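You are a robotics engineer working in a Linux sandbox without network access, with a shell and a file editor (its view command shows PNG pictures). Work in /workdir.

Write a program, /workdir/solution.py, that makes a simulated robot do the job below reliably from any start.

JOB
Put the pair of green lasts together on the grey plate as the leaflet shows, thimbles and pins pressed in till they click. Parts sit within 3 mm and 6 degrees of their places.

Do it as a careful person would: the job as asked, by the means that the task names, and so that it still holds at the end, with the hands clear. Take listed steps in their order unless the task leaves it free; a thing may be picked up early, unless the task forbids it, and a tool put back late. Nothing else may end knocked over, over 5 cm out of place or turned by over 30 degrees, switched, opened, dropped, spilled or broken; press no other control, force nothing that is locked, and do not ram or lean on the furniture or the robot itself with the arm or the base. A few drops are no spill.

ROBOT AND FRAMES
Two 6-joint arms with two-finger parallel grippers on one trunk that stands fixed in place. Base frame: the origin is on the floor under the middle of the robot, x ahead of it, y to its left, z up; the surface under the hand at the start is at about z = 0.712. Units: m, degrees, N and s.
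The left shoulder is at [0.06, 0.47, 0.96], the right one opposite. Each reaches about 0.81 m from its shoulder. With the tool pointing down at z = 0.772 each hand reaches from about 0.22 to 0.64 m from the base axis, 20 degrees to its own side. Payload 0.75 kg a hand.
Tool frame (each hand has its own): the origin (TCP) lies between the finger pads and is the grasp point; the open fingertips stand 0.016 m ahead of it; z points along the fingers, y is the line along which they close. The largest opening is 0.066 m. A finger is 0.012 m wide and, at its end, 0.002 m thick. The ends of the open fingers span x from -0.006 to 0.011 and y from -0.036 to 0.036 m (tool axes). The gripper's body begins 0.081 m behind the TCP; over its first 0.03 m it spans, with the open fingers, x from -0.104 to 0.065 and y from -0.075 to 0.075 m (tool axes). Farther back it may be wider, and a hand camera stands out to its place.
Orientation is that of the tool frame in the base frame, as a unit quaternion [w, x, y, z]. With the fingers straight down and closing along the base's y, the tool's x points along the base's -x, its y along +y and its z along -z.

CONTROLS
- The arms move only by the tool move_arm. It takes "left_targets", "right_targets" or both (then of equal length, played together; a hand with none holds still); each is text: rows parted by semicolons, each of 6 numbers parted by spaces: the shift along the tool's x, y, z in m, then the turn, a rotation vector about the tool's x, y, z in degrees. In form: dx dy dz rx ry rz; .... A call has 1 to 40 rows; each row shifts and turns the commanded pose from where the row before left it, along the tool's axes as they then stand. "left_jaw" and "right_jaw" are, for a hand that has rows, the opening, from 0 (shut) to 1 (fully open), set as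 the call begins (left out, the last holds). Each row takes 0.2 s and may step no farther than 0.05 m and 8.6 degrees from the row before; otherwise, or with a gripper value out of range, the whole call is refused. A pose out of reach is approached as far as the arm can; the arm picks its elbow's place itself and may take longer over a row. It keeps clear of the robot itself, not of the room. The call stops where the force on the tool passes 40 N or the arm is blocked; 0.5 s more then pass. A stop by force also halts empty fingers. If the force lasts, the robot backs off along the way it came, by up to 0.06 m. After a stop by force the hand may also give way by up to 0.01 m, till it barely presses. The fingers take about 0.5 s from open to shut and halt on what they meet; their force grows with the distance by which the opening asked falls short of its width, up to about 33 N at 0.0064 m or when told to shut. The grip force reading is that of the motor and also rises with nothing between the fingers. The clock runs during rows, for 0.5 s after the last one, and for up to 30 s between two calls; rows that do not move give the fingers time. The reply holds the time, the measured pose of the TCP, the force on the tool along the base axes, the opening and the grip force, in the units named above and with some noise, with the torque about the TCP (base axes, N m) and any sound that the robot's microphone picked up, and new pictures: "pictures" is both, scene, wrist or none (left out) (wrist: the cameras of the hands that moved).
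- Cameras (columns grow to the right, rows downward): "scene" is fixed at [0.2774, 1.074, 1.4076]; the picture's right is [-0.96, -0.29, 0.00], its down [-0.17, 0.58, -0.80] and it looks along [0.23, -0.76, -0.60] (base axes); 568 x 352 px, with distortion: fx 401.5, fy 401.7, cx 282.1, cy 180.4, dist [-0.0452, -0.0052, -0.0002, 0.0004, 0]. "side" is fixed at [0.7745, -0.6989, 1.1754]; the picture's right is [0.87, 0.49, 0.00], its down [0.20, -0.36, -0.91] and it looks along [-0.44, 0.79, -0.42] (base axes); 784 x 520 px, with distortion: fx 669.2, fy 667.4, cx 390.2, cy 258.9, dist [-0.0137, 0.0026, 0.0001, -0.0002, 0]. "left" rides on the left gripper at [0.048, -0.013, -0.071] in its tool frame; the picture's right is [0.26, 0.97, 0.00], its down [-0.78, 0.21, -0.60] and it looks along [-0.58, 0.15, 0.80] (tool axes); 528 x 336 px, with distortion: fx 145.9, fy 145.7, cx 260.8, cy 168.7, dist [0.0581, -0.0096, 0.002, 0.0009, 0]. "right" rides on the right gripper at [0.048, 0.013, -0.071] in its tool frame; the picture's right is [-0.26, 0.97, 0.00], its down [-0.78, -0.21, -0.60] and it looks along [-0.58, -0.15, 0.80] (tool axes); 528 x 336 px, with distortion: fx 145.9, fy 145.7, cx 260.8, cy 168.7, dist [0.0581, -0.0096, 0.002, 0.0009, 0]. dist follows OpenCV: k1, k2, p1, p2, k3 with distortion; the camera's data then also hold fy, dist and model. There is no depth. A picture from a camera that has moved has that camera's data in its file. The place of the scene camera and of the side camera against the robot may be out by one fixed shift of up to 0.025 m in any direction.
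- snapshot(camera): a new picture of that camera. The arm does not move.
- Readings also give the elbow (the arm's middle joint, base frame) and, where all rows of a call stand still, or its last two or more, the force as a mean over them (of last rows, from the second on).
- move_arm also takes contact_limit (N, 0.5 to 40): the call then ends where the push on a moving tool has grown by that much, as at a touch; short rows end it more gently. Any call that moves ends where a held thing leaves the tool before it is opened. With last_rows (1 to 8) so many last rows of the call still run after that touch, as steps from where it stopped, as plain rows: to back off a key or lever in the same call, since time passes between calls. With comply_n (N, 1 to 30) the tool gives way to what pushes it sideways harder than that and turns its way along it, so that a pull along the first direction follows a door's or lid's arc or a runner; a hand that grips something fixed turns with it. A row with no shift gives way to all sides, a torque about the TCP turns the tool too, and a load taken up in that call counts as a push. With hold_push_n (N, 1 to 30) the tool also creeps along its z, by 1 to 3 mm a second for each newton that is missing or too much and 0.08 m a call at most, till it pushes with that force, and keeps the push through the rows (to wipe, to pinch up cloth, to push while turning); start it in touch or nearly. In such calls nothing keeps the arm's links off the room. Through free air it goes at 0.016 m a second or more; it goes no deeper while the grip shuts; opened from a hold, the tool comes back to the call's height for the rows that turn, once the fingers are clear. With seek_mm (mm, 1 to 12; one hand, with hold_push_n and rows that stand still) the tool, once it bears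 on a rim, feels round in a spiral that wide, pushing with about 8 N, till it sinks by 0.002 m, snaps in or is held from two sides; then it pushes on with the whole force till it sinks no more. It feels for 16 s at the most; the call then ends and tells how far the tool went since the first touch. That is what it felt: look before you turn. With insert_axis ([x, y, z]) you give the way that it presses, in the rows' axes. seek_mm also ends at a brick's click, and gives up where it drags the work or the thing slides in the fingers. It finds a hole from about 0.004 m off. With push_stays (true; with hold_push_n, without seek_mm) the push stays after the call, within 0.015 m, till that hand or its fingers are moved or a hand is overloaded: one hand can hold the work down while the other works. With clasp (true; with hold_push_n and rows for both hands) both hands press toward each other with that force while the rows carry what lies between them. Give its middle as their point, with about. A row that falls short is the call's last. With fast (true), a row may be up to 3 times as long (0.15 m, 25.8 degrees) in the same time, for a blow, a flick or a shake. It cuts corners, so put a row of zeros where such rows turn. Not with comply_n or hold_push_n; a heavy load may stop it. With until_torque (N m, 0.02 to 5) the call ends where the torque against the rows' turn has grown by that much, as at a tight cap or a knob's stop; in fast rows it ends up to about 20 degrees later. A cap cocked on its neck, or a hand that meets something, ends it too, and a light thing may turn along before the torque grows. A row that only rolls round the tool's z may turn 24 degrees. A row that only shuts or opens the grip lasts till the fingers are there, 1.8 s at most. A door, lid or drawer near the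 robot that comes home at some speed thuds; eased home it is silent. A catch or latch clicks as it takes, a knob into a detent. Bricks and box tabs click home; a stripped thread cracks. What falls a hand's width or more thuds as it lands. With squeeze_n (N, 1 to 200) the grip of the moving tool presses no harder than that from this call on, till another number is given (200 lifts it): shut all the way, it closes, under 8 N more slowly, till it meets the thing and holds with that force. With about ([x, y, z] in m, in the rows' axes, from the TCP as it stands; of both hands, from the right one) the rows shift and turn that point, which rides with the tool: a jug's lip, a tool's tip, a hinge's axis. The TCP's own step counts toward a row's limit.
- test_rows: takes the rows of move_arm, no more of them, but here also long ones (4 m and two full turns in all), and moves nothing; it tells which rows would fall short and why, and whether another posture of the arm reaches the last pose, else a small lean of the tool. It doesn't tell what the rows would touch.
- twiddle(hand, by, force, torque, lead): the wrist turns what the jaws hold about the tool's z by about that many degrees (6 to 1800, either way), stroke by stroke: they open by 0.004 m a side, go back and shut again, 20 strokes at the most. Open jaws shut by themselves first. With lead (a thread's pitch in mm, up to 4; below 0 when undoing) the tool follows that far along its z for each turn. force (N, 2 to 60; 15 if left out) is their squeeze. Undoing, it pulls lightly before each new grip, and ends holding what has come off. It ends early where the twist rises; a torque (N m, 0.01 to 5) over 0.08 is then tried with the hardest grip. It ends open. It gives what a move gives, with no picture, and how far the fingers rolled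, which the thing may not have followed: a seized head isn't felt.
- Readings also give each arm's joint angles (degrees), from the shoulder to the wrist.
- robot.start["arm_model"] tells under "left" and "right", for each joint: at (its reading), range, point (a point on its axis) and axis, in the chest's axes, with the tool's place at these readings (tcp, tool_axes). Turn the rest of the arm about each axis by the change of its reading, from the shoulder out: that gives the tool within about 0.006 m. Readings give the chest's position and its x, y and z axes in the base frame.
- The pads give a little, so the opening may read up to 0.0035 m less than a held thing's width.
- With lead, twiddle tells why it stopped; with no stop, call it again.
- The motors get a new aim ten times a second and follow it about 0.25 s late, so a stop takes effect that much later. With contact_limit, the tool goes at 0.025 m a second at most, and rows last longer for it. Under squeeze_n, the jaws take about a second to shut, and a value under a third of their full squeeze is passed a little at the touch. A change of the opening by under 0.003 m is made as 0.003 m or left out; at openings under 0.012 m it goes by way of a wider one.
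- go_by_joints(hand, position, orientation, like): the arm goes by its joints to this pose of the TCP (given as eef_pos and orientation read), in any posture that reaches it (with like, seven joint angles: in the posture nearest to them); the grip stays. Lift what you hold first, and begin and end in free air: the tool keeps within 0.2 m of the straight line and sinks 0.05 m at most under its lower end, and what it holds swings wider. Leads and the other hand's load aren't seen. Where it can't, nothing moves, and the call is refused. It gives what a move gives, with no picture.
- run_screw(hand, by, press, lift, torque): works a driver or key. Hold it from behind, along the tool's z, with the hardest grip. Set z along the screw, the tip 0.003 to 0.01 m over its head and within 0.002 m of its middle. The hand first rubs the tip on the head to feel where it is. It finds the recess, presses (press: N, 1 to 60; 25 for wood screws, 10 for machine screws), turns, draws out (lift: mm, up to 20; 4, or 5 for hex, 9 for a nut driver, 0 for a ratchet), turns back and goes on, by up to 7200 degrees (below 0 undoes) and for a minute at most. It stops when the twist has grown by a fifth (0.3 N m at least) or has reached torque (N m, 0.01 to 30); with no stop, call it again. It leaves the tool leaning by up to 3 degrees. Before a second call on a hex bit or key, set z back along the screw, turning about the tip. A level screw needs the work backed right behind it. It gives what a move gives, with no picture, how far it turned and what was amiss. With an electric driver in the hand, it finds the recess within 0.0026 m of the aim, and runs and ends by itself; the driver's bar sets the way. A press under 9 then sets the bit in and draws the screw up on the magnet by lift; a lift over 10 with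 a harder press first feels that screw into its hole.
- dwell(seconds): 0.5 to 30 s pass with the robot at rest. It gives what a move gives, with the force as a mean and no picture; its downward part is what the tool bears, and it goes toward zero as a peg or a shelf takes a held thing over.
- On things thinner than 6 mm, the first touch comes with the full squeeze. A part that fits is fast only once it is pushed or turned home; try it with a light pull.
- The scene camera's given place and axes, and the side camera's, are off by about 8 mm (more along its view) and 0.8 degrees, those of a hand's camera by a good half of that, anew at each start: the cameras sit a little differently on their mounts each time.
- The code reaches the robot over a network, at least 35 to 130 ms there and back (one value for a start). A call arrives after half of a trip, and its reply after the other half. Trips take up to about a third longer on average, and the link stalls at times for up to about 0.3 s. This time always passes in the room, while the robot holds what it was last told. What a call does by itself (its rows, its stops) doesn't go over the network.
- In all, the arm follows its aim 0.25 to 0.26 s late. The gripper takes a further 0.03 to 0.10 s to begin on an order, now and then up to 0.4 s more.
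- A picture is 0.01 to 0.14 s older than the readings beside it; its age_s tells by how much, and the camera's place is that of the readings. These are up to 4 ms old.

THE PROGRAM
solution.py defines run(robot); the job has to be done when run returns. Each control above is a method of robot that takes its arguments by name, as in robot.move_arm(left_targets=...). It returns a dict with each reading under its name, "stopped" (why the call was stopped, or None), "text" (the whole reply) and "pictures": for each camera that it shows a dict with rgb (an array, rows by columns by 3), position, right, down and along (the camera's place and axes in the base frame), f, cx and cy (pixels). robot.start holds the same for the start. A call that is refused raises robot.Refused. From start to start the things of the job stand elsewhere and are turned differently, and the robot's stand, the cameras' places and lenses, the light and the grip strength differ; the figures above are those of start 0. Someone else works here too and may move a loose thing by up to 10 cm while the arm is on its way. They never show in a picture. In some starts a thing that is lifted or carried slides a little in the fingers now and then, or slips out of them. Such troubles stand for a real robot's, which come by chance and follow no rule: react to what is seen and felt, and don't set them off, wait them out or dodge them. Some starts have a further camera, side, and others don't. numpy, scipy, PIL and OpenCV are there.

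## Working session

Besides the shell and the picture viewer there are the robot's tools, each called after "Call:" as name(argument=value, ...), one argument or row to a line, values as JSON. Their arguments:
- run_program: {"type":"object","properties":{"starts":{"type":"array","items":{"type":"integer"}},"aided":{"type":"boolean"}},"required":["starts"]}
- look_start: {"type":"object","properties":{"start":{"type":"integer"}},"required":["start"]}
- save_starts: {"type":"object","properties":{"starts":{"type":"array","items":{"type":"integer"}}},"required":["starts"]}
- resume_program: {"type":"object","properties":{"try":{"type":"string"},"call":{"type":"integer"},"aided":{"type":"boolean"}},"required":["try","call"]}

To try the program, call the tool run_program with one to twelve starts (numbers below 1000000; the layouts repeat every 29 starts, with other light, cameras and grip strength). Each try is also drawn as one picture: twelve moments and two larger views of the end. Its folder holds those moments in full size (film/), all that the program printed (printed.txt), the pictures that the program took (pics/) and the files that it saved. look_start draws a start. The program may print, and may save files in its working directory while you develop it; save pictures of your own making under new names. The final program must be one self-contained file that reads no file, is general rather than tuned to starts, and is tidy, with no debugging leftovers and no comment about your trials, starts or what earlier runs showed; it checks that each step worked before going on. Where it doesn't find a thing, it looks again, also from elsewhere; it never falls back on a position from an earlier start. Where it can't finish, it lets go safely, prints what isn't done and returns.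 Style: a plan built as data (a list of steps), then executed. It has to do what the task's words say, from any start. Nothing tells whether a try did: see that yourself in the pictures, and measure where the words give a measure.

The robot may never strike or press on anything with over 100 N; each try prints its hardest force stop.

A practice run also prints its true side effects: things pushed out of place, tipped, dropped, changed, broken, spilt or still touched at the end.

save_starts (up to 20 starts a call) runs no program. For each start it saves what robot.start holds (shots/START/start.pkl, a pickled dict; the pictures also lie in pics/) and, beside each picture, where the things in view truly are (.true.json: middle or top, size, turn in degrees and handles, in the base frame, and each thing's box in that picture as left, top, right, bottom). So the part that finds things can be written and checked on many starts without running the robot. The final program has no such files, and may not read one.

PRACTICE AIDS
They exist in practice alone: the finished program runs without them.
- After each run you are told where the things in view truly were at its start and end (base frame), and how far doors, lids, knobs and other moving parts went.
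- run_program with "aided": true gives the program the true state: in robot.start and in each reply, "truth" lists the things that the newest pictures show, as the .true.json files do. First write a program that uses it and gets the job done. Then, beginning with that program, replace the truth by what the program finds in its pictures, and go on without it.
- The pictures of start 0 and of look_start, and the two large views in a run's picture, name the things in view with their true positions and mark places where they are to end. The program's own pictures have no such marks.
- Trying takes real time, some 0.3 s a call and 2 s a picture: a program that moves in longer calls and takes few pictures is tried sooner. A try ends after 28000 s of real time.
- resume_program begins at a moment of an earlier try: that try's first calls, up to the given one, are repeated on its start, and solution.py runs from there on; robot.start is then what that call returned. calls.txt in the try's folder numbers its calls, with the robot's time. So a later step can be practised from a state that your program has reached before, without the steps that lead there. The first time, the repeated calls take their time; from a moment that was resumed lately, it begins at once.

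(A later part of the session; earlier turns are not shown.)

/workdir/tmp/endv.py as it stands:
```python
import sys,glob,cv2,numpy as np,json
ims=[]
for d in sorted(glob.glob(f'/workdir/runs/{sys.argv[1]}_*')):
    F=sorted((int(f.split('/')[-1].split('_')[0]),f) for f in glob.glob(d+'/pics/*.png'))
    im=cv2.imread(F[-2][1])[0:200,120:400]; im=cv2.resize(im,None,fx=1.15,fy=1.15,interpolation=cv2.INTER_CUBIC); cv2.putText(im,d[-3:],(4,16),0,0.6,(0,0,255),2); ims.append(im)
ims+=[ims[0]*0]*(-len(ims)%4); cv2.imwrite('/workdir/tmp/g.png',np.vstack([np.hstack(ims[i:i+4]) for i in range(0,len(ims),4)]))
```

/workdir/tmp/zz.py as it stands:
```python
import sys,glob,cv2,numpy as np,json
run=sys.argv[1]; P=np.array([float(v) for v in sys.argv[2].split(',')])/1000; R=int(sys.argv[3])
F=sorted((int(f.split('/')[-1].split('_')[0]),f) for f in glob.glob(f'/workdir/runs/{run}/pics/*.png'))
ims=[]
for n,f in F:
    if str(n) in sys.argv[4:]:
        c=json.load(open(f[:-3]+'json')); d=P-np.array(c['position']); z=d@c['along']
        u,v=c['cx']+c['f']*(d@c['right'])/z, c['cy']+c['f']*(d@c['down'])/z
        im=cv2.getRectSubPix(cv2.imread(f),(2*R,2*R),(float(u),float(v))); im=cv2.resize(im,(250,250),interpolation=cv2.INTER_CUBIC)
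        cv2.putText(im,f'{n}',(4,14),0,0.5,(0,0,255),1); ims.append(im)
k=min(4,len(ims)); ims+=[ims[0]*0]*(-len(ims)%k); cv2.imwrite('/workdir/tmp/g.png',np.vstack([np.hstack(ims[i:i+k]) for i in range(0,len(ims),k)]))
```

Call:
run_program(
  starts=[302,303,304,305,306,307,308,309,310,311,312,313],
)

```text
start 302: the program ran to its end; ended at 1744 s after 1000 calls; force stops 0; side effects: none; picture: runs/064_start302/film.png
truly, at the start (base frame, m): heel plate middle [0.451, 0.31, 0.718], turned 93.0 degrees; left last body middle [0.414, 0.221, 0.744], turned -12.0 degrees; left instep block middle [0.287, 0.326, 0.727], turned -108.0 degrees; heel plate middle [0.504, -0.193, 0.718], turned 10.0 degrees; right last body middle [0.402, -0.074, 0.744], turned -3.0 degrees; right instep block middle [0.421, -0.174, 0.727], turned 14.0 degrees; pair tie middle [0.448, 0.369, 0.734], turned 4.0 degrees; steel thimble middle [0.39, -0.334, 0.719], turned -92.0 degrees; brass pin middle [0.347, -0.242, 0.745], turned -89.0 degrees; steel thimble middle [0.319, -0.332, 0.719], turned 119.0 degrees; brass pin middle [0.391, -0.241, 0.745], turned -89.0 degrees; tie rest middle [0.448, 0.369, 0.723], turned 4.0 degrees; heel strap middle [0.306, 0.454, 0.765], turned to 0.0 degrees (shut 0.0, open 150.0); right shoe last middle [0.357, 0.453, 0.748], turned -2.0 degrees; right lasted sandal middle [0.357, 0.451, 0.747], turned -2.0 degrees; heel strap middle [0.306, 0.535, 0.765], turned to 0.0 degrees (shut 0.0, open 150.0)
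truly, at the end (base frame, m): heel plate middle [0.353, 0.113, 0.728], turned 0.0 degrees; left last body middle [0.403, 0.112, 0.756], turned 0.0 degrees; left instep block middle [0.412, 0.112, 0.771], turned 1.0 degrees; heel plate middle [0.353, 0.027, 0.728], turned 0.0 degrees; right last body middle [0.403, 0.028, 0.756], turned 0.0 degrees; right instep block middle [0.412, 0.027, 0.771], turned 0.0 degrees; pair tie middle [0.363, 0.069, 0.788], turned -90.0 degrees; steel thimble middle [0.362, 0.027, 0.774], turned -113.0 degrees; brass pin middle [0.393, 0.027, 0.773], turned 161.0 degrees; steel thimble middle [0.362, 0.113, 0.774], turned -119.0 degrees; brass pin middle [0.393, 0.113, 0.772], turned 169.0 degrees; heel strap middle [0.306, 0.454, 0.765], turned to 0.0 degrees (shut 0.0, open 150.0); right shoe last middle [0.357, 0.453, 0.748], turned -2.0 degrees; heel strap middle [0.306, 0.535, 0.765], turned to 0.0 degrees (shut 0.0, open 150.0); right lasted sandal middle [0.357, 0.451, 0.747], turned -2.0 degrees; pin rack middle [0.368, -0.241, 0.723], turned -89.0 degrees
truly, parts that move: heel strap turns from 0 (shut) to 150 (open) degrees: 0 at the start, 0 to 0 on the way, 0 at the end; heel strap turns from 0 (shut) to 150 (open) degrees: 0 at the start, 0 to 0 on the way, 0 at the end; heel strap turns from 0 (shut) to 150 (open) degrees: 0 at the start, 0 to 0 on the way, 0 at the end
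To fit the right heel plate: the fingers have missed the right heel plate
Both lasts are put together and tied.

start 303: the program ran to its end; ended at 1522 s after 818 calls; force stops 0; side effects: none; picture: runs/064_start303/film.png
truly, at the start (base frame, m): heel plate middle [0.32, 0.078, 0.718], turned -76.0 degrees; left last body middle [0.459, 0.128, 0.744], turned 3.0 degrees; left instep block middle [0.434, 0.204, 0.727], turned 5.0 degrees; heel plate middle [0.417, -0.243, 0.718], turned 56.0 degrees; right last body middle [0.469, -0.167, 0.744], turned 1.0 degrees; right instep block middle [0.496, -0.452, 0.727], turned -26.0 degrees; pair tie middle [0.48, 0.273, 0.734], turned 7.0 degrees; steel thimble middle [0.346, -0.191, 0.719], turned 106.0 degrees; brass pin middle [0.423, -0.322, 0.745], turned -92.0 degrees; steel thimble middle [0.344, -0.258, 0.719], turned -147.0 degrees; brass pin middle [0.467, -0.324, 0.745], turned -92.0 degrees; pin rack middle [0.445, -0.323, 0.723], turned -92.0 degrees; pairing plate middle [0.454, -0.03, 0.727], turned -90.0 degrees; heel strap middle [0.356, 0.354, 0.765], turned to 0.0 degrees (shut 0.0, open 150.0); tie rest middle [0.48, 0.273, 0.723], turned 7.0 degrees; sandal upper middle [0.69, -0.12, 0.723], its own corners [[0.638, -0.207, 0.719], [0.765, -0.169, 0.719], [0.765, -0.071, 0.719], [0.623, -0.033, 0.719]], 100% lying open
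truly, at the end (base frame, m): heel plate middle [0.403, 0.012, 0.728], turned -1.0 degrees; left last body middle [0.453, 0.011, 0.755], turned -1.0 degrees; left instep block middle [0.463, 0.012, 0.771], turned -2.0 degrees; heel plate middle [0.403, -0.073, 0.728], turned 0.0 degrees; right last body middle [0.453, -0.072, 0.756], turned 0.0 degrees; right instep block middle [0.462, -0.073, 0.771], turned 0.0 degrees; pair tie middle [0.412, -0.03, 0.788], turned 90.0 degrees; steel thimble middle [0.413, 0.012, 0.774], turned -147.0 degrees; brass pin middle [0.444, 0.012, 0.772], turned 178.0 degrees; steel thimble middle [0.413, -0.073, 0.774], turned 155.0 degrees; brass pin middle [0.444, -0.073, 0.772], turned -177.0 degrees; heel strap middle [0.356, 0.354, 0.765], turned to 0.0 degrees (shut 0.0, open 150.0); heel strap middle [0.356, 0.435, 0.765], turned to 0.0 degrees (shut 0.0, open 150.0); right shoe last middle [0.407, 0.353, 0.748], turned -2.0 degrees; left shoe last middle [0.407, 0.434, 0.748], turned 0.0 degrees; heel strap middle [0.349, 0.54, 0.765], turned to 0.0 degrees (shut 0.0, open 150.0)
truly, parts that move: heel strap turns from 0 (shut) to 150 (open) degrees: 0 at the start, 0 to 0 on the way, 0 at the end; heel strap turns from 0 (shut) to 150 (open) degrees: 0 at the start, 0 to 0 on the way, 0 at the end; heel strap turns from 0 (shut) to 150 (open) degrees: 0 at the start, 0 to 0 on the way, 0 at the end; heel strap turns from 0 (shut) to 150 (open) degrees: 0 at the start, 0 to 0 on the way, 0 at the end
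Both lasts are put together and tied.

start 304: the program ran to its end; ended at 2014 s after 1098 calls; force stops 0; side effects: none; picture: runs/064_start304/film.png
truly, at the start (base frame, m): heel plate middle [0.289, 0.282, 0.718], turned -31.0 degrees; left last body middle [0.413, 0.198, 0.744], turned -8.0 degrees; left instep block middle [0.281, 0.182, 0.727], turned 94.0 degrees; heel plate middle [0.438, -0.411, 0.718], turned 153.0 degrees; right last body middle [0.405, -0.137, 0.744], turned 5.0 degrees; right instep block middle [0.354, -0.212, 0.727], turned 0.0 degrees; pair tie middle [0.388, 0.314, 0.734], turned 11.0 degrees; steel thimble middle [0.419, -0.242, 0.719], turned -120.0 degrees; brass pin middle [0.382, -0.275, 0.745], turned -90.0 degrees; steel thimble middle [0.511, -0.222, 0.719], turned 138.0 degrees; brass pin middle [0.426, -0.275, 0.745], turned -90.0 degrees; tie rest middle [0.388, 0.314, 0.723], turned 11.0 degrees; pin rack middle [0.404, -0.275, 0.723], turned -90.0 degrees; heel strap middle [0.306, 0.404, 0.765], turned to 0.0 degrees (shut 0.0, open 150.0); pairing plate middle [0.404, 0.02, 0.727], turned -90.0 degrees; right shoe last middle [0.357, 0.403, 0.748], turned -2.0 degrees
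truly, at the end (base frame, m): heel plate middle [0.353, 0.063, 0.728], turned -1.0 degrees; left last body middle [0.403, 0.061, 0.756], turned -1.0 degrees; left instep block middle [0.412, 0.062, 0.771], turned -1.0 degrees; heel plate middle [0.353, -0.023, 0.728], turned -1.0 degrees; right last body middle [0.403, -0.023, 0.756], turned -1.0 degrees; right instep block middle [0.412, -0.024, 0.771], turned -1.0 degrees; pair tie middle [0.362, 0.019, 0.788], turned -90.0 degrees; steel thimble middle [0.363, -0.023, 0.774], turned -27.0 degrees; brass pin middle [0.394, 0.062, 0.772], turned 70.0 degrees; steel thimble middle [0.363, 0.062, 0.774], turned -68.0 degrees; brass pin middle [0.393, -0.024, 0.772], turned 74.0 degrees; heel strap middle [0.306, 0.404, 0.765], turned to 0.0 degrees (shut 0.0, open 150.0); heel strap middle [0.306, 0.485, 0.765], turned to 0.0 degrees (shut 0.0, open 150.0); right shoe last middle [0.357, 0.403, 0.748], turned -2.0 degrees; right lasted sandal middle [0.357, 0.401, 0.747], turned -2.0 degrees; left shoe last middle [0.357, 0.484, 0.748], turned 0.0 degrees
truly, parts that move: heel strap turns from 0 (shut) to 150 (open) degrees: 0 at the start, 0 to 0 on the way, 0 at the end; heel strap turns from 0 (shut) to 150 (open) degrees: 0 at the start, 0 to 0 on the way, 0 at the end; heel strap turns from 0 (shut) to 150 (open) degrees: 0 at the start, 0 to 0 on the way, 0 at the end; heel strap turns from 0 (shut) to 150 (open) degrees: 0 at the start, 0 to 0 on the way, 0 at the end
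To fit the left block: the left arm was stopped: stopped in row 27 (left hand): the held thing left the tool; the commanded pose is now the measured one
To fit the right block: the right arm was stopped: stopped in row 1 (right hand): the held thing left the tool; the commanded pose is now the measured one
To fit the right block: there is no way to move the right block
To fit the right block: there is no way to move the right block
Both lasts are put together and tied.

start 305: the program ran to its end; ended at 1701 s after 928 calls; force stops 0; side effects: none; picture: runs/064_start305/film.png
truly, at the start (base frame, m): heel plate middle [0.428, 0.351, 0.718], turned 121.0 degrees; left last body middle [0.416, 0.269, 0.744], turned 1.0 degrees; left instep block middle [0.351, 0.349, 0.727], turned 9.0 degrees; heel plate middle [0.273, -0.074, 0.718], turned -51.0 degrees; right last body middle [0.404, -0.031, 0.744], turned 0.0 degrees; right instep block middle [0.406, -0.113, 0.727], turned 14.0 degrees; pair tie middle [0.409, 0.421, 0.734], turned 13.0 degrees; steel thimble middle [0.331, -0.127, 0.719], turned 122.0 degrees; brass pin middle [0.4, -0.188, 0.745], turned -100.0 degrees; steel thimble middle [0.411, -0.278, 0.719], turned -141.0 degrees; brass pin middle [0.443, -0.195, 0.745], turned -100.0 degrees; tie rest middle [0.409, 0.421, 0.723], turned 13.0 degrees; heel strap middle [0.306, 0.504, 0.765], turned to 0.0 degrees (shut 0.0, open 150.0); right shoe last middle [0.357, 0.503, 0.748], turned -2.0 degrees; right lasted sandal middle [0.357, 0.501, 0.747], turned -2.0 degrees; pin rack middle [0.422, -0.191, 0.723], turned -100.0 degrees
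truly, at the end (base frame, m): left last body middle [0.404, 0.161, 0.755], turned 0.0 degrees; left instep block middle [0.413, 0.162, 0.771], turned 1.0 degrees; heel plate middle [0.354, 0.077, 0.728], turned 1.0 degrees; right last body middle [0.405, 0.078, 0.756], turned 1.0 degrees; right instep block middle [0.414, 0.077, 0.771], turned 2.0 degrees; pair tie middle [0.364, 0.118, 0.788], turned -89.0 degrees; steel thimble middle [0.363, 0.162, 0.774], turned -51.0 degrees; brass pin middle [0.394, 0.162, 0.772], turned 18.0 degrees; steel thimble middle [0.364, 0.076, 0.774], turned -72.0 degrees; brass pin middle [0.395, 0.077, 0.772], turned 18.0 degrees; heel strap middle [0.306, 0.504, 0.765], turned to 0.0 degrees (shut 0.0, open 150.0); right shoe last middle [0.357, 0.503, 0.748], turned -2.0 degrees; tie rest middle [0.408, 0.422, 0.723], turned 13.0 degrees; right lasted sandal middle [0.357, 0.501, 0.747], turned -2.0 degrees; heel strap middle [0.306, 0.585, 0.765], turned to 0.0 degrees (shut 0.0, open 150.0); left shoe last middle [0.357, 0.584, 0.748], turned 0.0 degrees
truly, parts that move: heel strap turns from 0 (shut) to 150 (open) degrees: 0 at the start, 0 to 0 on the way, 0 at the end; heel strap turns from 0 (shut) to 150 (open) degrees: 0 at the start, 0 to 0 on the way, 0 at the end; heel strap turns from 0 (shut) to 150 (open) degrees: 0 at the start, 0 to 0 on the way, 0 at the end; heel strap turns from 0 (shut) to 150 (open) degrees: 0 at the start, 0 to 0 on the way, 0 at the end
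Both lasts are put together and tied.

start 306: the program ran to its end; ended at 2049 s after 992 calls; force stops 0; side effects: none; picture: runs/064_start306/film.png
truly, at the start (base frame, m): heel plate middle [0.5, 0.238, 0.718], turned -6.0 degrees; left last body middle [0.366, 0.111, 0.744], turned -2.0 degrees; left instep block middle [0.311, 0.196, 0.727], turned 77.0 degrees; heel plate middle [0.298, -0.184, 0.718], turned -63.0 degrees; right last body middle [0.417, -0.183, 0.744], turned -4.0 degrees; right instep block middle [0.354, -0.262, 0.727], turned 0.0 degrees; pair tie middle [0.348, 0.27, 0.734], turned 2.0 degrees; steel thimble middle [0.486, -0.42, 0.719], turned -103.0 degrees; brass pin middle [0.387, -0.326, 0.745], turned -88.0 degrees; steel thimble middle [0.466, -0.378, 0.719], turned -122.0 degrees; brass pin middle [0.431, -0.325, 0.745], turned -88.0 degrees; pin rack middle [0.409, -0.325, 0.723], turned -88.0 degrees; pairing plate middle [0.404, -0.03, 0.727], turned -90.0 degrees; tie rest middle [0.348, 0.27, 0.723], turned 2.0 degrees; right insole middle [0.63, -0.28, 0.72], turned 0.0 degrees; heel strap middle [0.306, 0.354, 0.765], turned to 0.0 degrees (shut 0.0, open 150.0)
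truly, at the end (base frame, m): heel plate middle [0.354, 0.013, 0.728], turned 0.0 degrees; left last body middle [0.404, 0.013, 0.756], turned 0.0 degrees; left instep block middle [0.412, 0.014, 0.771], turned 0.0 degrees; heel plate middle [0.353, -0.073, 0.728], turned -1.0 degrees; right last body middle [0.403, -0.072, 0.756], turned -1.0 degrees; right instep block middle [0.412, -0.073, 0.771], turned -1.0 degrees; pair tie middle [0.363, -0.03, 0.788], turned 90.0 degrees; steel thimble middle [0.363, -0.073, 0.774], turned -103.0 degrees; brass pin middle [0.394, -0.073, 0.772], turned 76.0 degrees; steel thimble middle [0.363, 0.014, 0.774], turned -76.0 degrees; brass pin middle [0.394, 0.014, 0.772], turned 85.0 degrees; heel strap middle [0.306, 0.354, 0.765], turned to 0.0 degrees (shut 0.0, open 150.0); heel strap middle [0.306, 0.435, 0.765], turned to 0.0 degrees (shut 0.0, open 150.0); right shoe last middle [0.357, 0.353, 0.748], turned -2.0 degrees; left shoe last middle [0.357, 0.434, 0.748], turned 0.0 degrees; right lasted sandal middle [0.357, 0.351, 0.747], turned -2.0 degrees
truly, parts that move: heel strap turns from 0 (shut) to 150 (open) degrees: 0 at the start, 0 to 0 on the way, 0 at the end; heel strap turns from 0 (shut) to 150 (open) degrees: 0 at the start, 0 to 0 on the way, 0 at the end; heel strap turns from 0 (shut) to 150 (open) degrees: 0 at the start, 0 to 0 on the way, 0 at the end
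Both lasts are put together and tied.

start 307: the program ran to its end; ended at 1884 s after 1028 calls; force stops 0; side effects: none; picture: runs/064_start307/film.png
truly, at the start (base frame, m): heel plate middle [0.346, 0.215, 0.718], turned -91.0 degrees; left last body middle [0.483, 0.233, 0.743], turned 160.0 degrees; left instep block middle [0.348, 0.334, 0.727], turned 1.0 degrees; heel plate middle [0.379, -0.19, 0.718], turned -74.0 degrees; right last body middle [0.396, -0.084, 0.743], turned -179.0 degrees; right instep block middle [0.387, -0.325, 0.727], turned -89.0 degrees; pair tie middle [0.455, 0.354, 0.734], turned 17.0 degrees; steel thimble middle [0.515, -0.136, 0.719], turned 156.0 degrees; brass pin middle [0.416, -0.251, 0.745], turned -93.0 degrees; steel thimble middle [0.524, -0.066, 0.719], turned -155.0 degrees; brass pin middle [0.46, -0.254, 0.745], turned -93.0 degrees; heel strap middle [0.356, 0.454, 0.765], turned to 0.0 degrees (shut 0.0, open 150.0); tie rest middle [0.455, 0.354, 0.723], turned 17.0 degrees; right shoe last middle [0.407, 0.453, 0.748], turned -2.0 degrees; pairing plate middle [0.454, 0.07, 0.727], turned -90.0 degrees; right lasted sandal middle [0.407, 0.451, 0.747], turned -2.0 degrees
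truly, at the end (base frame, m): heel plate middle [0.403, 0.113, 0.728], turned 1.0 degrees; left last body middle [0.453, 0.113, 0.756], turned 1.0 degrees; left instep block middle [0.462, 0.113, 0.771], turned 1.0 degrees; heel plate middle [0.403, 0.027, 0.728], turned 0.0 degrees; right last body middle [0.453, 0.027, 0.756], turned 0.0 degrees; right instep block middle [0.462, 0.026, 0.771], turned 0.0 degrees; pair tie middle [0.413, 0.069, 0.788], turned -90.0 degrees; steel thimble middle [0.412, 0.026, 0.774], turned -78.0 degrees; brass pin middle [0.444, 0.113, 0.772], turned 28.0 degrees; steel thimble middle [0.413, 0.113, 0.774], turned -153.0 degrees; brass pin middle [0.443, 0.026, 0.772], turned -161.0 degrees; heel strap middle [0.356, 0.454, 0.765], turned to 0.0 degrees (shut 0.0, open 150.0); right shoe last middle [0.407, 0.453, 0.748], turned -2.0 degrees; heel strap middle [0.356, 0.535, 0.765], turned to 0.0 degrees (shut 0.0, open 150.0); right lasted sandal middle [0.407, 0.451, 0.747], turned -2.0 degrees; tie rest middle [0.455, 0.354, 0.723], turned 17.0 degrees
truly, parts that move: heel strap turns from 0 (shut) to 150 (open) degrees: 0 at the start, 0 to 0 on the way, 0 at the end; heel strap turns from 0 (shut) to 150 (open) degrees: 0 at the start, 0 to 0 on the way, 0 at the end; heel strap turns from 0 (shut) to 150 (open) degrees: 0 at the start, 0 to 0 on the way, 0 at the end
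Both lasts are put together and tied.

start 308: the program ran to its end; ended at 2032 s after 1090 calls; force stops 0; side effects: none; picture: runs/064_start308/film.png
truly, at the start (base frame, m): heel plate middle [0.51, 0.161, 0.718], turned 27.0 degrees; left last body middle [0.465, 0.08, 0.744], turned -1.0 degrees; left instep block middle [0.423, 0.161, 0.727], turned 5.0 degrees; heel plate middle [0.546, -0.319, 0.718], turned 34.0 degrees; right last body middle [0.475, -0.225, 0.744], turned 2.0 degrees; right instep block middle [0.424, -0.31, 0.727], turned 22.0 degrees; pair tie middle [0.488, 0.224, 0.734], turned 4.0 degrees; steel thimble middle [0.34, -0.358, 0.719], turned -91.0 degrees; brass pin middle [0.432, -0.375, 0.745], turned -90.0 degrees; steel thimble middle [0.573, -0.449, 0.719], turned 180.0 degrees; brass pin middle [0.476, -0.375, 0.745], turned -90.0 degrees; pairing plate middle [0.454, -0.08, 0.727], turned -90.0 degrees; pin rack middle [0.454, -0.375, 0.723], turned -90.0 degrees; heel strap middle [0.356, 0.304, 0.765], turned to 0.0 degrees (shut 0.0, open 150.0); tie rest middle [0.488, 0.224, 0.723], turned 4.0 degrees; right shoe last middle [0.407, 0.303, 0.748], turned -2.0 degrees
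truly, at the end (base frame, m): left last body middle [0.453, -0.038, 0.756], turned 1.0 degrees; left instep block middle [0.462, -0.037, 0.771], turned 1.0 degrees; heel plate middle [0.403, -0.123, 0.728], turned -1.0 degrees; right last body middle [0.453, -0.123, 0.755], turned 0.0 degrees; right instep block middle [0.463, -0.124, 0.771], turned 1.0 degrees; pair tie middle [0.413, -0.081, 0.788], turned -90.0 degrees; steel thimble middle [0.413, -0.124, 0.774], turned -77.0 degrees; brass pin middle [0.444, -0.037, 0.772], turned 168.0 degrees; steel thimble middle [0.413, -0.038, 0.774], turned -107.0 degrees; brass pin middle [0.444, -0.124, 0.772], turned 85.0 degrees; heel strap middle [0.356, 0.385, 0.765], turned to 0.0 degrees (shut 0.0, open 150.0); heel strap middle [0.356, 0.304, 0.765], turned to 0.0 degrees (shut 0.0, open 150.0); heel strap middle [0.349, 0.49, 0.765], turned to 0.0 degrees (shut 0.0, open 150.0); left shoe last middle [0.407, 0.384, 0.748], turned 0.0 degrees; right shoe last middle [0.407, 0.303, 0.748], turned -2.0 degrees; left lasted sandal middle [0.407, 0.386, 0.747], turned 0.0 degrees
truly, parts that move: heel strap turns from 0 (shut) to 150 (open) degrees: 0 at the start, 0 to 0 on the way, 0 at the end; heel strap turns from 0 (shut) to 150 (open) degrees: 0 at the start, 0 to 0 on the way, 0 at the end; heel strap turns from 0 (shut) to 150 (open) degrees: 0 at the start, 0 to 0 on the way, 0 at the end; heel strap turns from 0 (shut) to 150 (open) degrees: 0 at the start, 0 to 0 on the way, 0 at the end; heel strap turns from 0 (shut) to 150 (open) degrees: 0 at the start, 0 to 0 on the way, 0 at the end; heel strap turns from 0 (shut) to 150 (open) degrees: 0 at the start, 0 to 0 on the way, 0 at the end
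Both lasts are put together and tied.

start 309: the program ran to its end; ended at 1825 s after 934 calls; force stops 0; side effects: none; picture: runs/064_start309/film.png
truly, at the start (base frame, m): heel plate middle [0.372, 0.283, 0.718], turned -16.0 degrees; left last body middle [0.259, 0.213, 0.743], turned 180.0 degrees; left instep block middle [0.266, 0.294, 0.727], turned 4.0 degrees; heel plate middle [0.213, -0.294, 0.718], turned -66.0 degrees; right last body middle [0.323, -0.075, 0.744], turned -2.0 degrees; right instep block middle [0.212, -0.161, 0.727], turned 17.0 degrees; pair tie middle [0.271, 0.381, 0.734], turned 1.0 degrees; steel thimble middle [0.349, -0.323, 0.719], turned 113.0 degrees; brass pin middle [0.282, -0.225, 0.745], turned -90.0 degrees; steel thimble middle [0.378, -0.27, 0.719], turned -158.0 degrees; brass pin middle [0.326, -0.225, 0.745], turned -90.0 degrees; right shoe last middle [0.536, 0.231, 0.749], turned 3.0 degrees; sandal upper middle [0.54, -0.02, 0.723], its own corners [[0.488, -0.107, 0.719], [0.615, -0.069, 0.719], [0.615, 0.029, 0.719], [0.473, 0.067, 0.719]], 100% lying open; right insole middle [0.53, -0.18, 0.72], turned 0.0 degrees; pin rack middle [0.304, -0.225, 0.723], turned -90.0 degrees; tie rest middle [0.271, 0.381, 0.723], turned 1.0 degrees
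truly, at the end (base frame, m): heel plate middle [0.253, 0.113, 0.728], turned 0.0 degrees; left last body middle [0.303, 0.111, 0.756], turned 0.0 degrees; left instep block middle [0.312, 0.112, 0.771], turned 0.0 degrees; heel plate middle [0.253, 0.027, 0.728], turned 0.0 degrees; right last body middle [0.304, 0.028, 0.756], turned 0.0 degrees; right instep block middle [0.312, 0.027, 0.771], turned 1.0 degrees; pair tie middle [0.263, 0.07, 0.788], turned -89.0 degrees; steel thimble middle [0.263, 0.027, 0.774], turned -62.0 degrees; brass pin middle [0.294, 0.112, 0.772], turned 176.0 degrees; steel thimble middle [0.263, 0.112, 0.774], turned -68.0 degrees; brass pin middle [0.294, 0.028, 0.772], turned 58.0 degrees; heel strap middle [0.206, 0.454, 0.765], turned to 0.0 degrees (shut 0.0, open 150.0); right shoe last middle [0.257, 0.453, 0.748], turned -2.0 degrees; tie rest middle [0.271, 0.381, 0.723], turned 1.0 degrees; right lasted sandal middle [0.257, 0.451, 0.747], turned -2.0 degrees; heel strap middle [0.206, 0.535, 0.765], turned to 0.0 degrees (shut 0.0, open 150.0)
truly, parts that move: heel strap turns from 0 (shut) to 150 (open) degrees: 0 at the start, 0 to 0 on the way, 0 at the end; heel strap turns from 0 (shut) to 150 (open) degrees: 0 at the start, 0 to 0 on the way, 0 at the end; heel strap turns from 0 (shut) to 150 (open) degrees: 0 at the start, 0 to 0 on the way, 0 at the end
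Both lasts are put together and tied.

start 310: the program ran to its end; ended at 1908 s after 1016 calls; force stops 0; side effects: none; picture: runs/064_start310/film.png
truly, at the start (base frame, m): heel plate middle [0.363, 0.25, 0.718], turned -24.0 degrees; left last body middle [0.452, 0.163, 0.744], turned 2.0 degrees; left instep block middle [0.468, 0.25, 0.727], turned -172.0 degrees; heel plate middle [0.397, -0.366, 0.718], turned 73.0 degrees; right last body middle [0.439, -0.123, 0.744], turned 4.0 degrees; right instep block middle [0.446, -0.203, 0.727], turned -7.0 degrees; pair tie middle [0.467, 0.322, 0.734], turned 7.0 degrees; steel thimble middle [0.323, -0.127, 0.719], turned -150.0 degrees; brass pin middle [0.436, -0.27, 0.745], turned -92.0 degrees; steel thimble middle [0.553, -0.108, 0.719], turned 80.0 degrees; brass pin middle [0.48, -0.271, 0.745], turned -92.0 degrees; tie rest middle [0.467, 0.322, 0.723], turned 7.0 degrees; pairing plate middle [0.454, 0.02, 0.727], turned -90.0 degrees; heel strap middle [0.356, 0.404, 0.765], turned to 0.0 degrees (shut 0.0, open 150.0); right shoe last middle [0.407, 0.403, 0.748], turned -2.0 degrees; pin rack middle [0.458, -0.27, 0.723], turned -92.0 degrees
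truly, at the end (base frame, m): heel plate middle [0.403, 0.062, 0.728], turned 0.0 degrees; left last body middle [0.453, 0.061, 0.755], turned -1.0 degrees; left instep block middle [0.462, 0.061, 0.771], turned -1.0 degrees; heel plate middle [0.404, -0.022, 0.728], turned 0.0 degrees; right last body middle [0.455, -0.021, 0.755], turned 1.0 degrees; right instep block middle [0.463, -0.022, 0.771], turned 1.0 degrees; pair tie middle [0.414, 0.019, 0.788], turned 91.0 degrees; steel thimble middle [0.414, -0.023, 0.774], turned 161.0 degrees; brass pin middle [0.444, 0.062, 0.772], turned 43.0 degrees; steel thimble middle [0.413, 0.062, 0.774], turned -69.0 degrees; brass pin middle [0.445, -0.022, 0.772], turned 43.0 degrees; heel strap middle [0.356, 0.404, 0.765], turned to 0.0 degrees (shut 0.0, open 150.0); heel strap middle [0.356, 0.485, 0.765], turned to 0.0 degrees (shut 0.0, open 150.0); right shoe last middle [0.407, 0.403, 0.748], turned -2.0 degrees; right lasted sandal middle [0.407, 0.401, 0.747], turned -2.0 degrees; left shoe last middle [0.407, 0.484, 0.748], turned 0.0 degrees
truly, parts that move: heel strap turns from 0 (shut) to 150 (open) degrees: 0 at the start, 0 to 0 on the way, 0 at the end; heel strap turns from 0 (shut) to 150 (open) degrees: 0 at the start, 0 to 0 on the way, 0 at the end; heel strap turns from 0 (shut) to 150 (open) degrees: 0 at the start, 0 to 0 on the way, 0 at the end
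To fit the left block: the left arm was stopped: stopped in row 25 (left hand): the held thing left the tool; the commanded pose is now the measured one
To fit the right block: the right arm was stopped: stopped in row 2 (right hand): the held thing left the tool; the commanded pose is now the measured one
Both lasts are put together and tied.

start 311: the program ran to its end; ended at 1887 s after 1089 calls; force stops 0; side effects: none; picture: runs/064_start311/film.png
truly, at the start (base frame, m): heel plate middle [0.486, 0.253, 0.718], turned -92.0 degrees; left last body middle [0.401, 0.164, 0.743], turned 175.0 degrees; left instep block middle [0.292, 0.26, 0.727], turned 68.0 degrees; heel plate middle [0.31, -0.345, 0.718], turned -65.0 degrees; right last body middle [0.448, -0.164, 0.744], turned -35.0 degrees; right instep block middle [0.281, -0.201, 0.727], turned -88.0 degrees; pair tie middle [0.495, 0.319, 0.734], turned 6.0 degrees; steel thimble middle [0.303, -0.405, 0.719], turned -100.0 degrees; brass pin middle [0.397, -0.274, 0.745], turned -85.0 degrees; steel thimble middle [0.521, -0.342, 0.719], turned -83.0 degrees; brass pin middle [0.441, -0.271, 0.745], turned -85.0 degrees; pairing plate middle [0.404, 0.02, 0.727], turned -90.0 degrees; tie rest middle [0.495, 0.319, 0.723], turned 6.0 degrees; heel strap middle [0.306, 0.404, 0.765], turned to 0.0 degrees (shut 0.0, open 150.0); right shoe last middle [0.357, 0.403, 0.748], turned -2.0 degrees; right lasted sandal middle [0.357, 0.401, 0.747], turned -2.0 degrees
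truly, at the end (base frame, m): heel plate middle [0.353, 0.063, 0.728], turned -1.0 degrees; left last body middle [0.403, 0.061, 0.755], turned -1.0 degrees; left instep block middle [0.412, 0.061, 0.771], turned -1.0 degrees; heel plate middle [0.353, -0.023, 0.728], turned -1.0 degrees; right last body middle [0.404, -0.023, 0.756], turned 1.0 degrees; right instep block middle [0.413, -0.024, 0.771], turned 2.0 degrees; pair tie middle [0.363, 0.018, 0.788], turned -89.0 degrees; steel thimble middle [0.363, -0.024, 0.774], turned -66.0 degrees; brass pin middle [0.394, -0.024, 0.772], turned 75.0 degrees; steel thimble middle [0.363, 0.062, 0.774], turned -47.0 degrees; brass pin middle [0.394, 0.062, 0.772], turned -171.0 degrees; heel strap middle [0.306, 0.404, 0.765], turned to 0.0 degrees (shut 0.0, open 150.0); heel strap middle [0.306, 0.485, 0.765], turned to 0.0 degrees (shut 0.0, open 150.0); right shoe last middle [0.357, 0.403, 0.748], turned -2.0 degrees; right lasted sandal middle [0.357, 0.401, 0.747], turned -2.0 degrees; left shoe last middle [0.357, 0.484, 0.748], turned 0.0 degrees
truly, parts that move: heel strap turns from 0 (shut) to 150 (open) degrees: 0 at the start, 0 to 0 on the way, 0 at the end; heel strap turns from 0 (shut) to 150 (open) degrees: 0 at the start, 0 to 0 on the way, 0 at the end; heel strap turns from 0 (shut) to 150 (open) degrees: 0 at the start, 0 to 0 on the way, 0 at the end
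To fit the left body: the left arm was stopped: stopped in row 4 (left hand): the held thing left the tool; the commanded pose is now the measured one
Both lasts are put together and tied.

start 312: the program ran to its end; ended at 1684 s after 864 calls; force stops 0; side effects: none; picture: runs/064_start312/film.png
truly, at the start (base frame, m): heel plate middle [0.446, 0.148, 0.718], turned 67.0 degrees; left last body middle [0.431, 0.067, 0.744], turned 3.0 degrees; left instep block middle [0.362, 0.158, 0.727], turned -1.0 degrees; heel plate middle [0.291, -0.272, 0.718], turned -81.0 degrees; right last body middle [0.426, -0.23, 0.744], turned 6.0 degrees; right instep block middle [0.406, -0.314, 0.727], turned 10.0 degrees; pair tie middle [0.395, 0.219, 0.734], turned -8.0 degrees; steel thimble middle [0.428, -0.43, 0.719], turned 134.0 degrees; brass pin middle [0.382, -0.375, 0.745], turned -90.0 degrees; steel thimble middle [0.324, -0.451, 0.719], turned 147.0 degrees; brass pin middle [0.426, -0.375, 0.745], turned -90.0 degrees; pin rack middle [0.404, -0.375, 0.723], turned -90.0 degrees; tie rest middle [0.395, 0.219, 0.723], turned -8.0 degrees; pairing plate middle [0.404, -0.08, 0.727], turned -90.0 degrees; sandal upper middle [0.64, -0.17, 0.723], its own corners [[0.588, -0.257, 0.719], [0.715, -0.219, 0.719], [0.715, -0.121, 0.719], [0.573, -0.083, 0.719]], 100% lying open; right insole middle [0.63, -0.33, 0.72], turned 0.0 degrees
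truly, at the end (base frame, m): heel plate middle [0.353, -0.038, 0.728], turned -1.0 degrees; left last body middle [0.403, -0.039, 0.756], turned -1.0 degrees; left instep block middle [0.412, -0.038, 0.771], turned -1.0 degrees; heel plate middle [0.353, -0.124, 0.728], turned 1.0 degrees; right last body middle [0.403, -0.123, 0.756], turned -1.0 degrees; right instep block middle [0.413, -0.124, 0.771], turned -3.0 degrees; pair tie middle [0.363, -0.081, 0.788], turned 90.0 degrees; steel thimble middle [0.363, -0.037, 0.774], turned -105.0 degrees; brass pin middle [0.394, -0.124, 0.772], turned 42.0 degrees; steel thimble middle [0.363, -0.123, 0.774], turned -15.0 degrees; brass pin middle [0.393, -0.038, 0.772], turned 74.0 degrees; heel strap middle [0.306, 0.385, 0.765], turned to 0.0 degrees (shut 0.0, open 150.0); heel strap middle [0.306, 0.304, 0.765], turned to 0.0 degrees (shut 0.0, open 150.0); heel strap middle [0.299, 0.491, 0.765], turned to 0.0 degrees (shut 0.0, open 150.0); left shoe last middle [0.357, 0.384, 0.748], turned 0.0 degrees; right shoe last middle [0.357, 0.303, 0.748], turned -2.0 degrees
truly, parts that move: heel strap turns from 0 (shut) to 150 (open) degrees: 0 at the start, 0 to 0 on the way, 0 at the end; heel strap turns from 0 (shut) to 150 (open) degrees: 0 at the start, 0 to 0 on the way, 0 at the end; heel strap turns from 0 (shut) to 150 (open) degrees: 0 at the start, 0 to 0 on the way, 0 at the end; heel strap turns from 0 (shut) to 150 (open) degrees: 0 at the start, 0 to 0 on the way, 0 at the end
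Both lasts are put together and tied.

start 313: the program ran to its end; ended at 1913 s after 966 calls; force stops 0; side effects: none; picture: runs/064_start313/film.png
truly, at the start (base frame, m): heel plate middle [0.292, 0.197, 0.718], turned 180.0 degrees; left last body middle [0.428, 0.215, 0.744], turned -1.0 degrees; left instep block middle [0.321, 0.297, 0.727], turned 166.0 degrees; heel plate middle [0.294, -0.07, 0.718], turned -59.0 degrees; right last body middle [0.434, -0.093, 0.744], turned 4.0 degrees; right instep block middle [0.492, -0.314, 0.727], turned 4.0 degrees; pair tie middle [0.362, 0.361, 0.734], turned 4.0 degrees; steel thimble middle [0.327, -0.157, 0.719], turned -149.0 degrees; brass pin middle [0.382, -0.215, 0.745], turned -100.0 degrees; steel thimble middle [0.497, -0.16, 0.719], turned -79.0 degrees; brass pin middle [0.425, -0.223, 0.745], turned -100.0 degrees; tie rest middle [0.362, 0.361, 0.723], turned 4.0 degrees; pairing plate middle [0.404, 0.07, 0.727], turned -90.0 degrees; pin rack middle [0.403, -0.219, 0.723], turned -100.0 degrees; heel strap middle [0.306, 0.454, 0.765], turned to 0.0 degrees (shut 0.0, open 150.0); right shoe last middle [0.357, 0.453, 0.748], turned -2.0 degrees
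truly, at the end (base frame, m): heel plate middle [0.353, 0.112, 0.728], turned 0.0 degrees; left last body middle [0.403, 0.111, 0.755], turned -1.0 degrees; left instep block middle [0.412, 0.111, 0.771], turned 0.0 degrees; heel plate middle [0.353, 0.027, 0.728], turned -1.0 degrees; right last body middle [0.403, 0.027, 0.756], turned -1.0 degrees; right instep block middle [0.412, 0.025, 0.771], turned -1.0 degrees; pair tie middle [0.363, 0.069, 0.788], turned -90.0 degrees; steel thimble middle [0.363, 0.112, 0.774], turned -162.0 degrees; brass pin middle [0.394, 0.112, 0.772], turned 169.0 degrees; brass pin middle [0.393, 0.026, 0.772], turned 32.0 degrees; heel strap middle [0.306, 0.454, 0.765], turned to 0.0 degrees (shut 0.0, open 150.0); right shoe last middle [0.357, 0.453, 0.748], turned -2.0 degrees; tie rest middle [0.363, 0.361, 0.723], turned 5.0 degrees; heel strap middle [0.306, 0.535, 0.765], turned to 0.0 degrees (shut 0.0, open 150.0); right lasted sandal middle [0.357, 0.451, 0.747], turned -2.0 degrees; left shoe last middle [0.357, 0.534, 0.748], turned 0.0 degrees
truly, parts that move: heel strap turns from 0 (shut) to 150 (open) degrees: 0 at the start, 0 to 0 on the way, 0 at the end; heel strap turns from 0 (shut) to 150 (open) degrees: 0 at the start, 0 to 0 on the way, 0 at the end; heel strap turns from 0 (shut) to 150 (open) degrees: 0 at the start, 0 to 0 on the way, 0 at the end
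Both lasts are put together and tied.
```

```bash
cd /workdir && python3 tmp/endv.py 064; cat tmp/pp.py; awk '{print}' runs/064_start304/calls.txt | grep -n go_by_joints | awk -F'[: ]' '{printf "%s(%s) ", $1, $3}'
```

```text
import sys,glob,cv2,numpy as np,json
run=sys.argv[1]; F=sorted((int(f.split('/')[-1].split('_')[0]),f) for f in glob.glob(f'/workdir/runs/{run}/pics/*.png'))
if sys.argv[2]=='ls':
    for n,f in F:
        if int(sys.argv[3])<=n<=int(sys.argv[4]): print(n,f.split('_')[-1][0],np.round(np.array(json.load(open(f[:-3]+'json'))['position'])*1000).astype(int),end='; ')
    print()
else:
    ims=[]
    for n,f in F:
        if str(n) in sys.argv[2:]:
            im=cv2.imread(f)[:230]; cv2.putText(im,f'{n}',(4,14),0,0.5,(0,255,255),1); ims.append(im)
    ims+=[ims[0]*0]*(len(ims)%2); cv2.imwrite('/workdir/tmp/g.png',np.vstack([np.hstack(ims[i:i+2]) for i in range(0,len(ims),2)]))
1(1.5) 2(3.1) 36(90.8) 78(224.7) 85(245.7) 99(292.7) 176(413.2) 310(667.7) 371(755.1) 462(910.2) 474(933.3) 569(1101.3) 598(1155.2) 712(1370.3) 784(1473.8) 800(1501.0) 807(1525.2) 814(1550.0) 923(1735.2) 954(1779.6) 1012(1889.3) 1045(1928.2) 1098(2014.3) 
```

View /workdir/tmp/g.png

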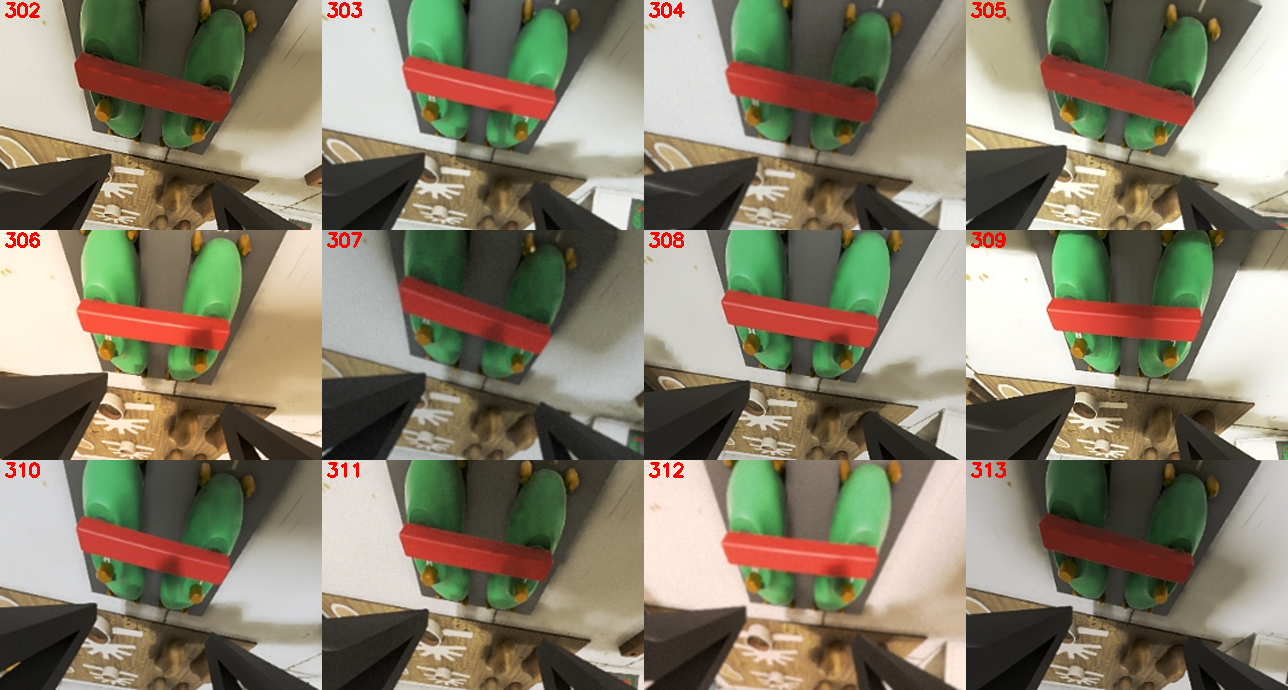

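View /workdir/runs/064_start304/film.png

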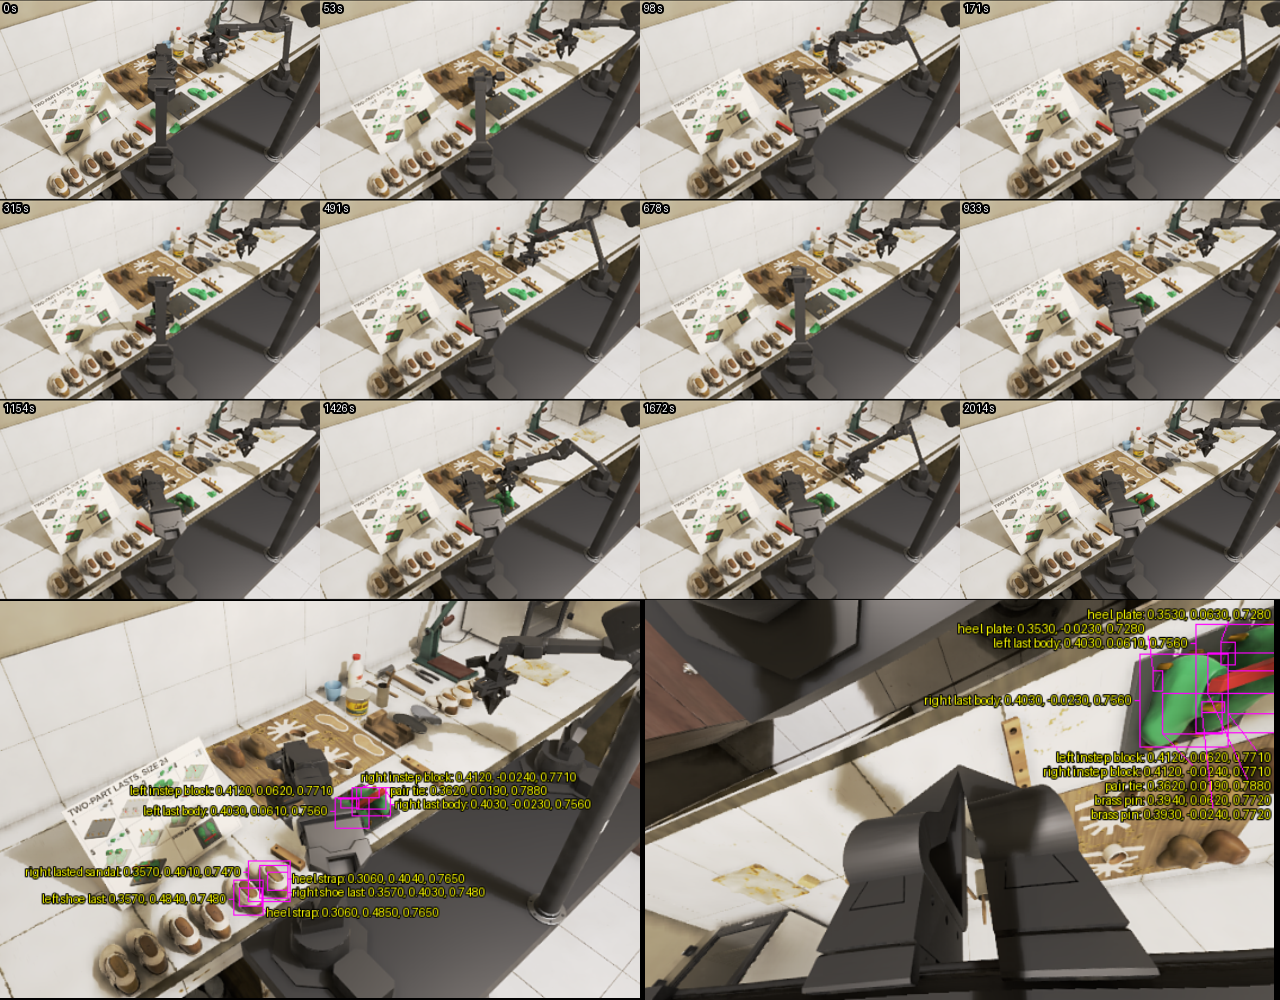

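```bash
cd /workdir && python3 tmp/pp.py 064_start304 ls 810 895
```

```text
814 r [346  -4 859]; 821 r [344  -5 855]; 839 r [349   3 860]; 840 l [491 166 865]; 844 r [367  -9 908]; 849 r [366 -10 866]; 854 r [366  -8 873]; 861 r [422 -80 892]; 863 r [394 -35 904]; 868 r [429 -84 894]; 870 r [402 -36 906]; 875 r [429 -85 897]; 877 r [402 -37 909]; 879 r [341 -18 910]; 882 r [343 -21 873]; 884 r [343 -19 850]; 894 r [345 -18 845]; 
```

```bash
cd /workdir && python3 tmp/zz.py 064_start304 410,-24,770 55 839 844 849 854 861 863 868 870 875 877 882 894
```

```text
(no output)
```

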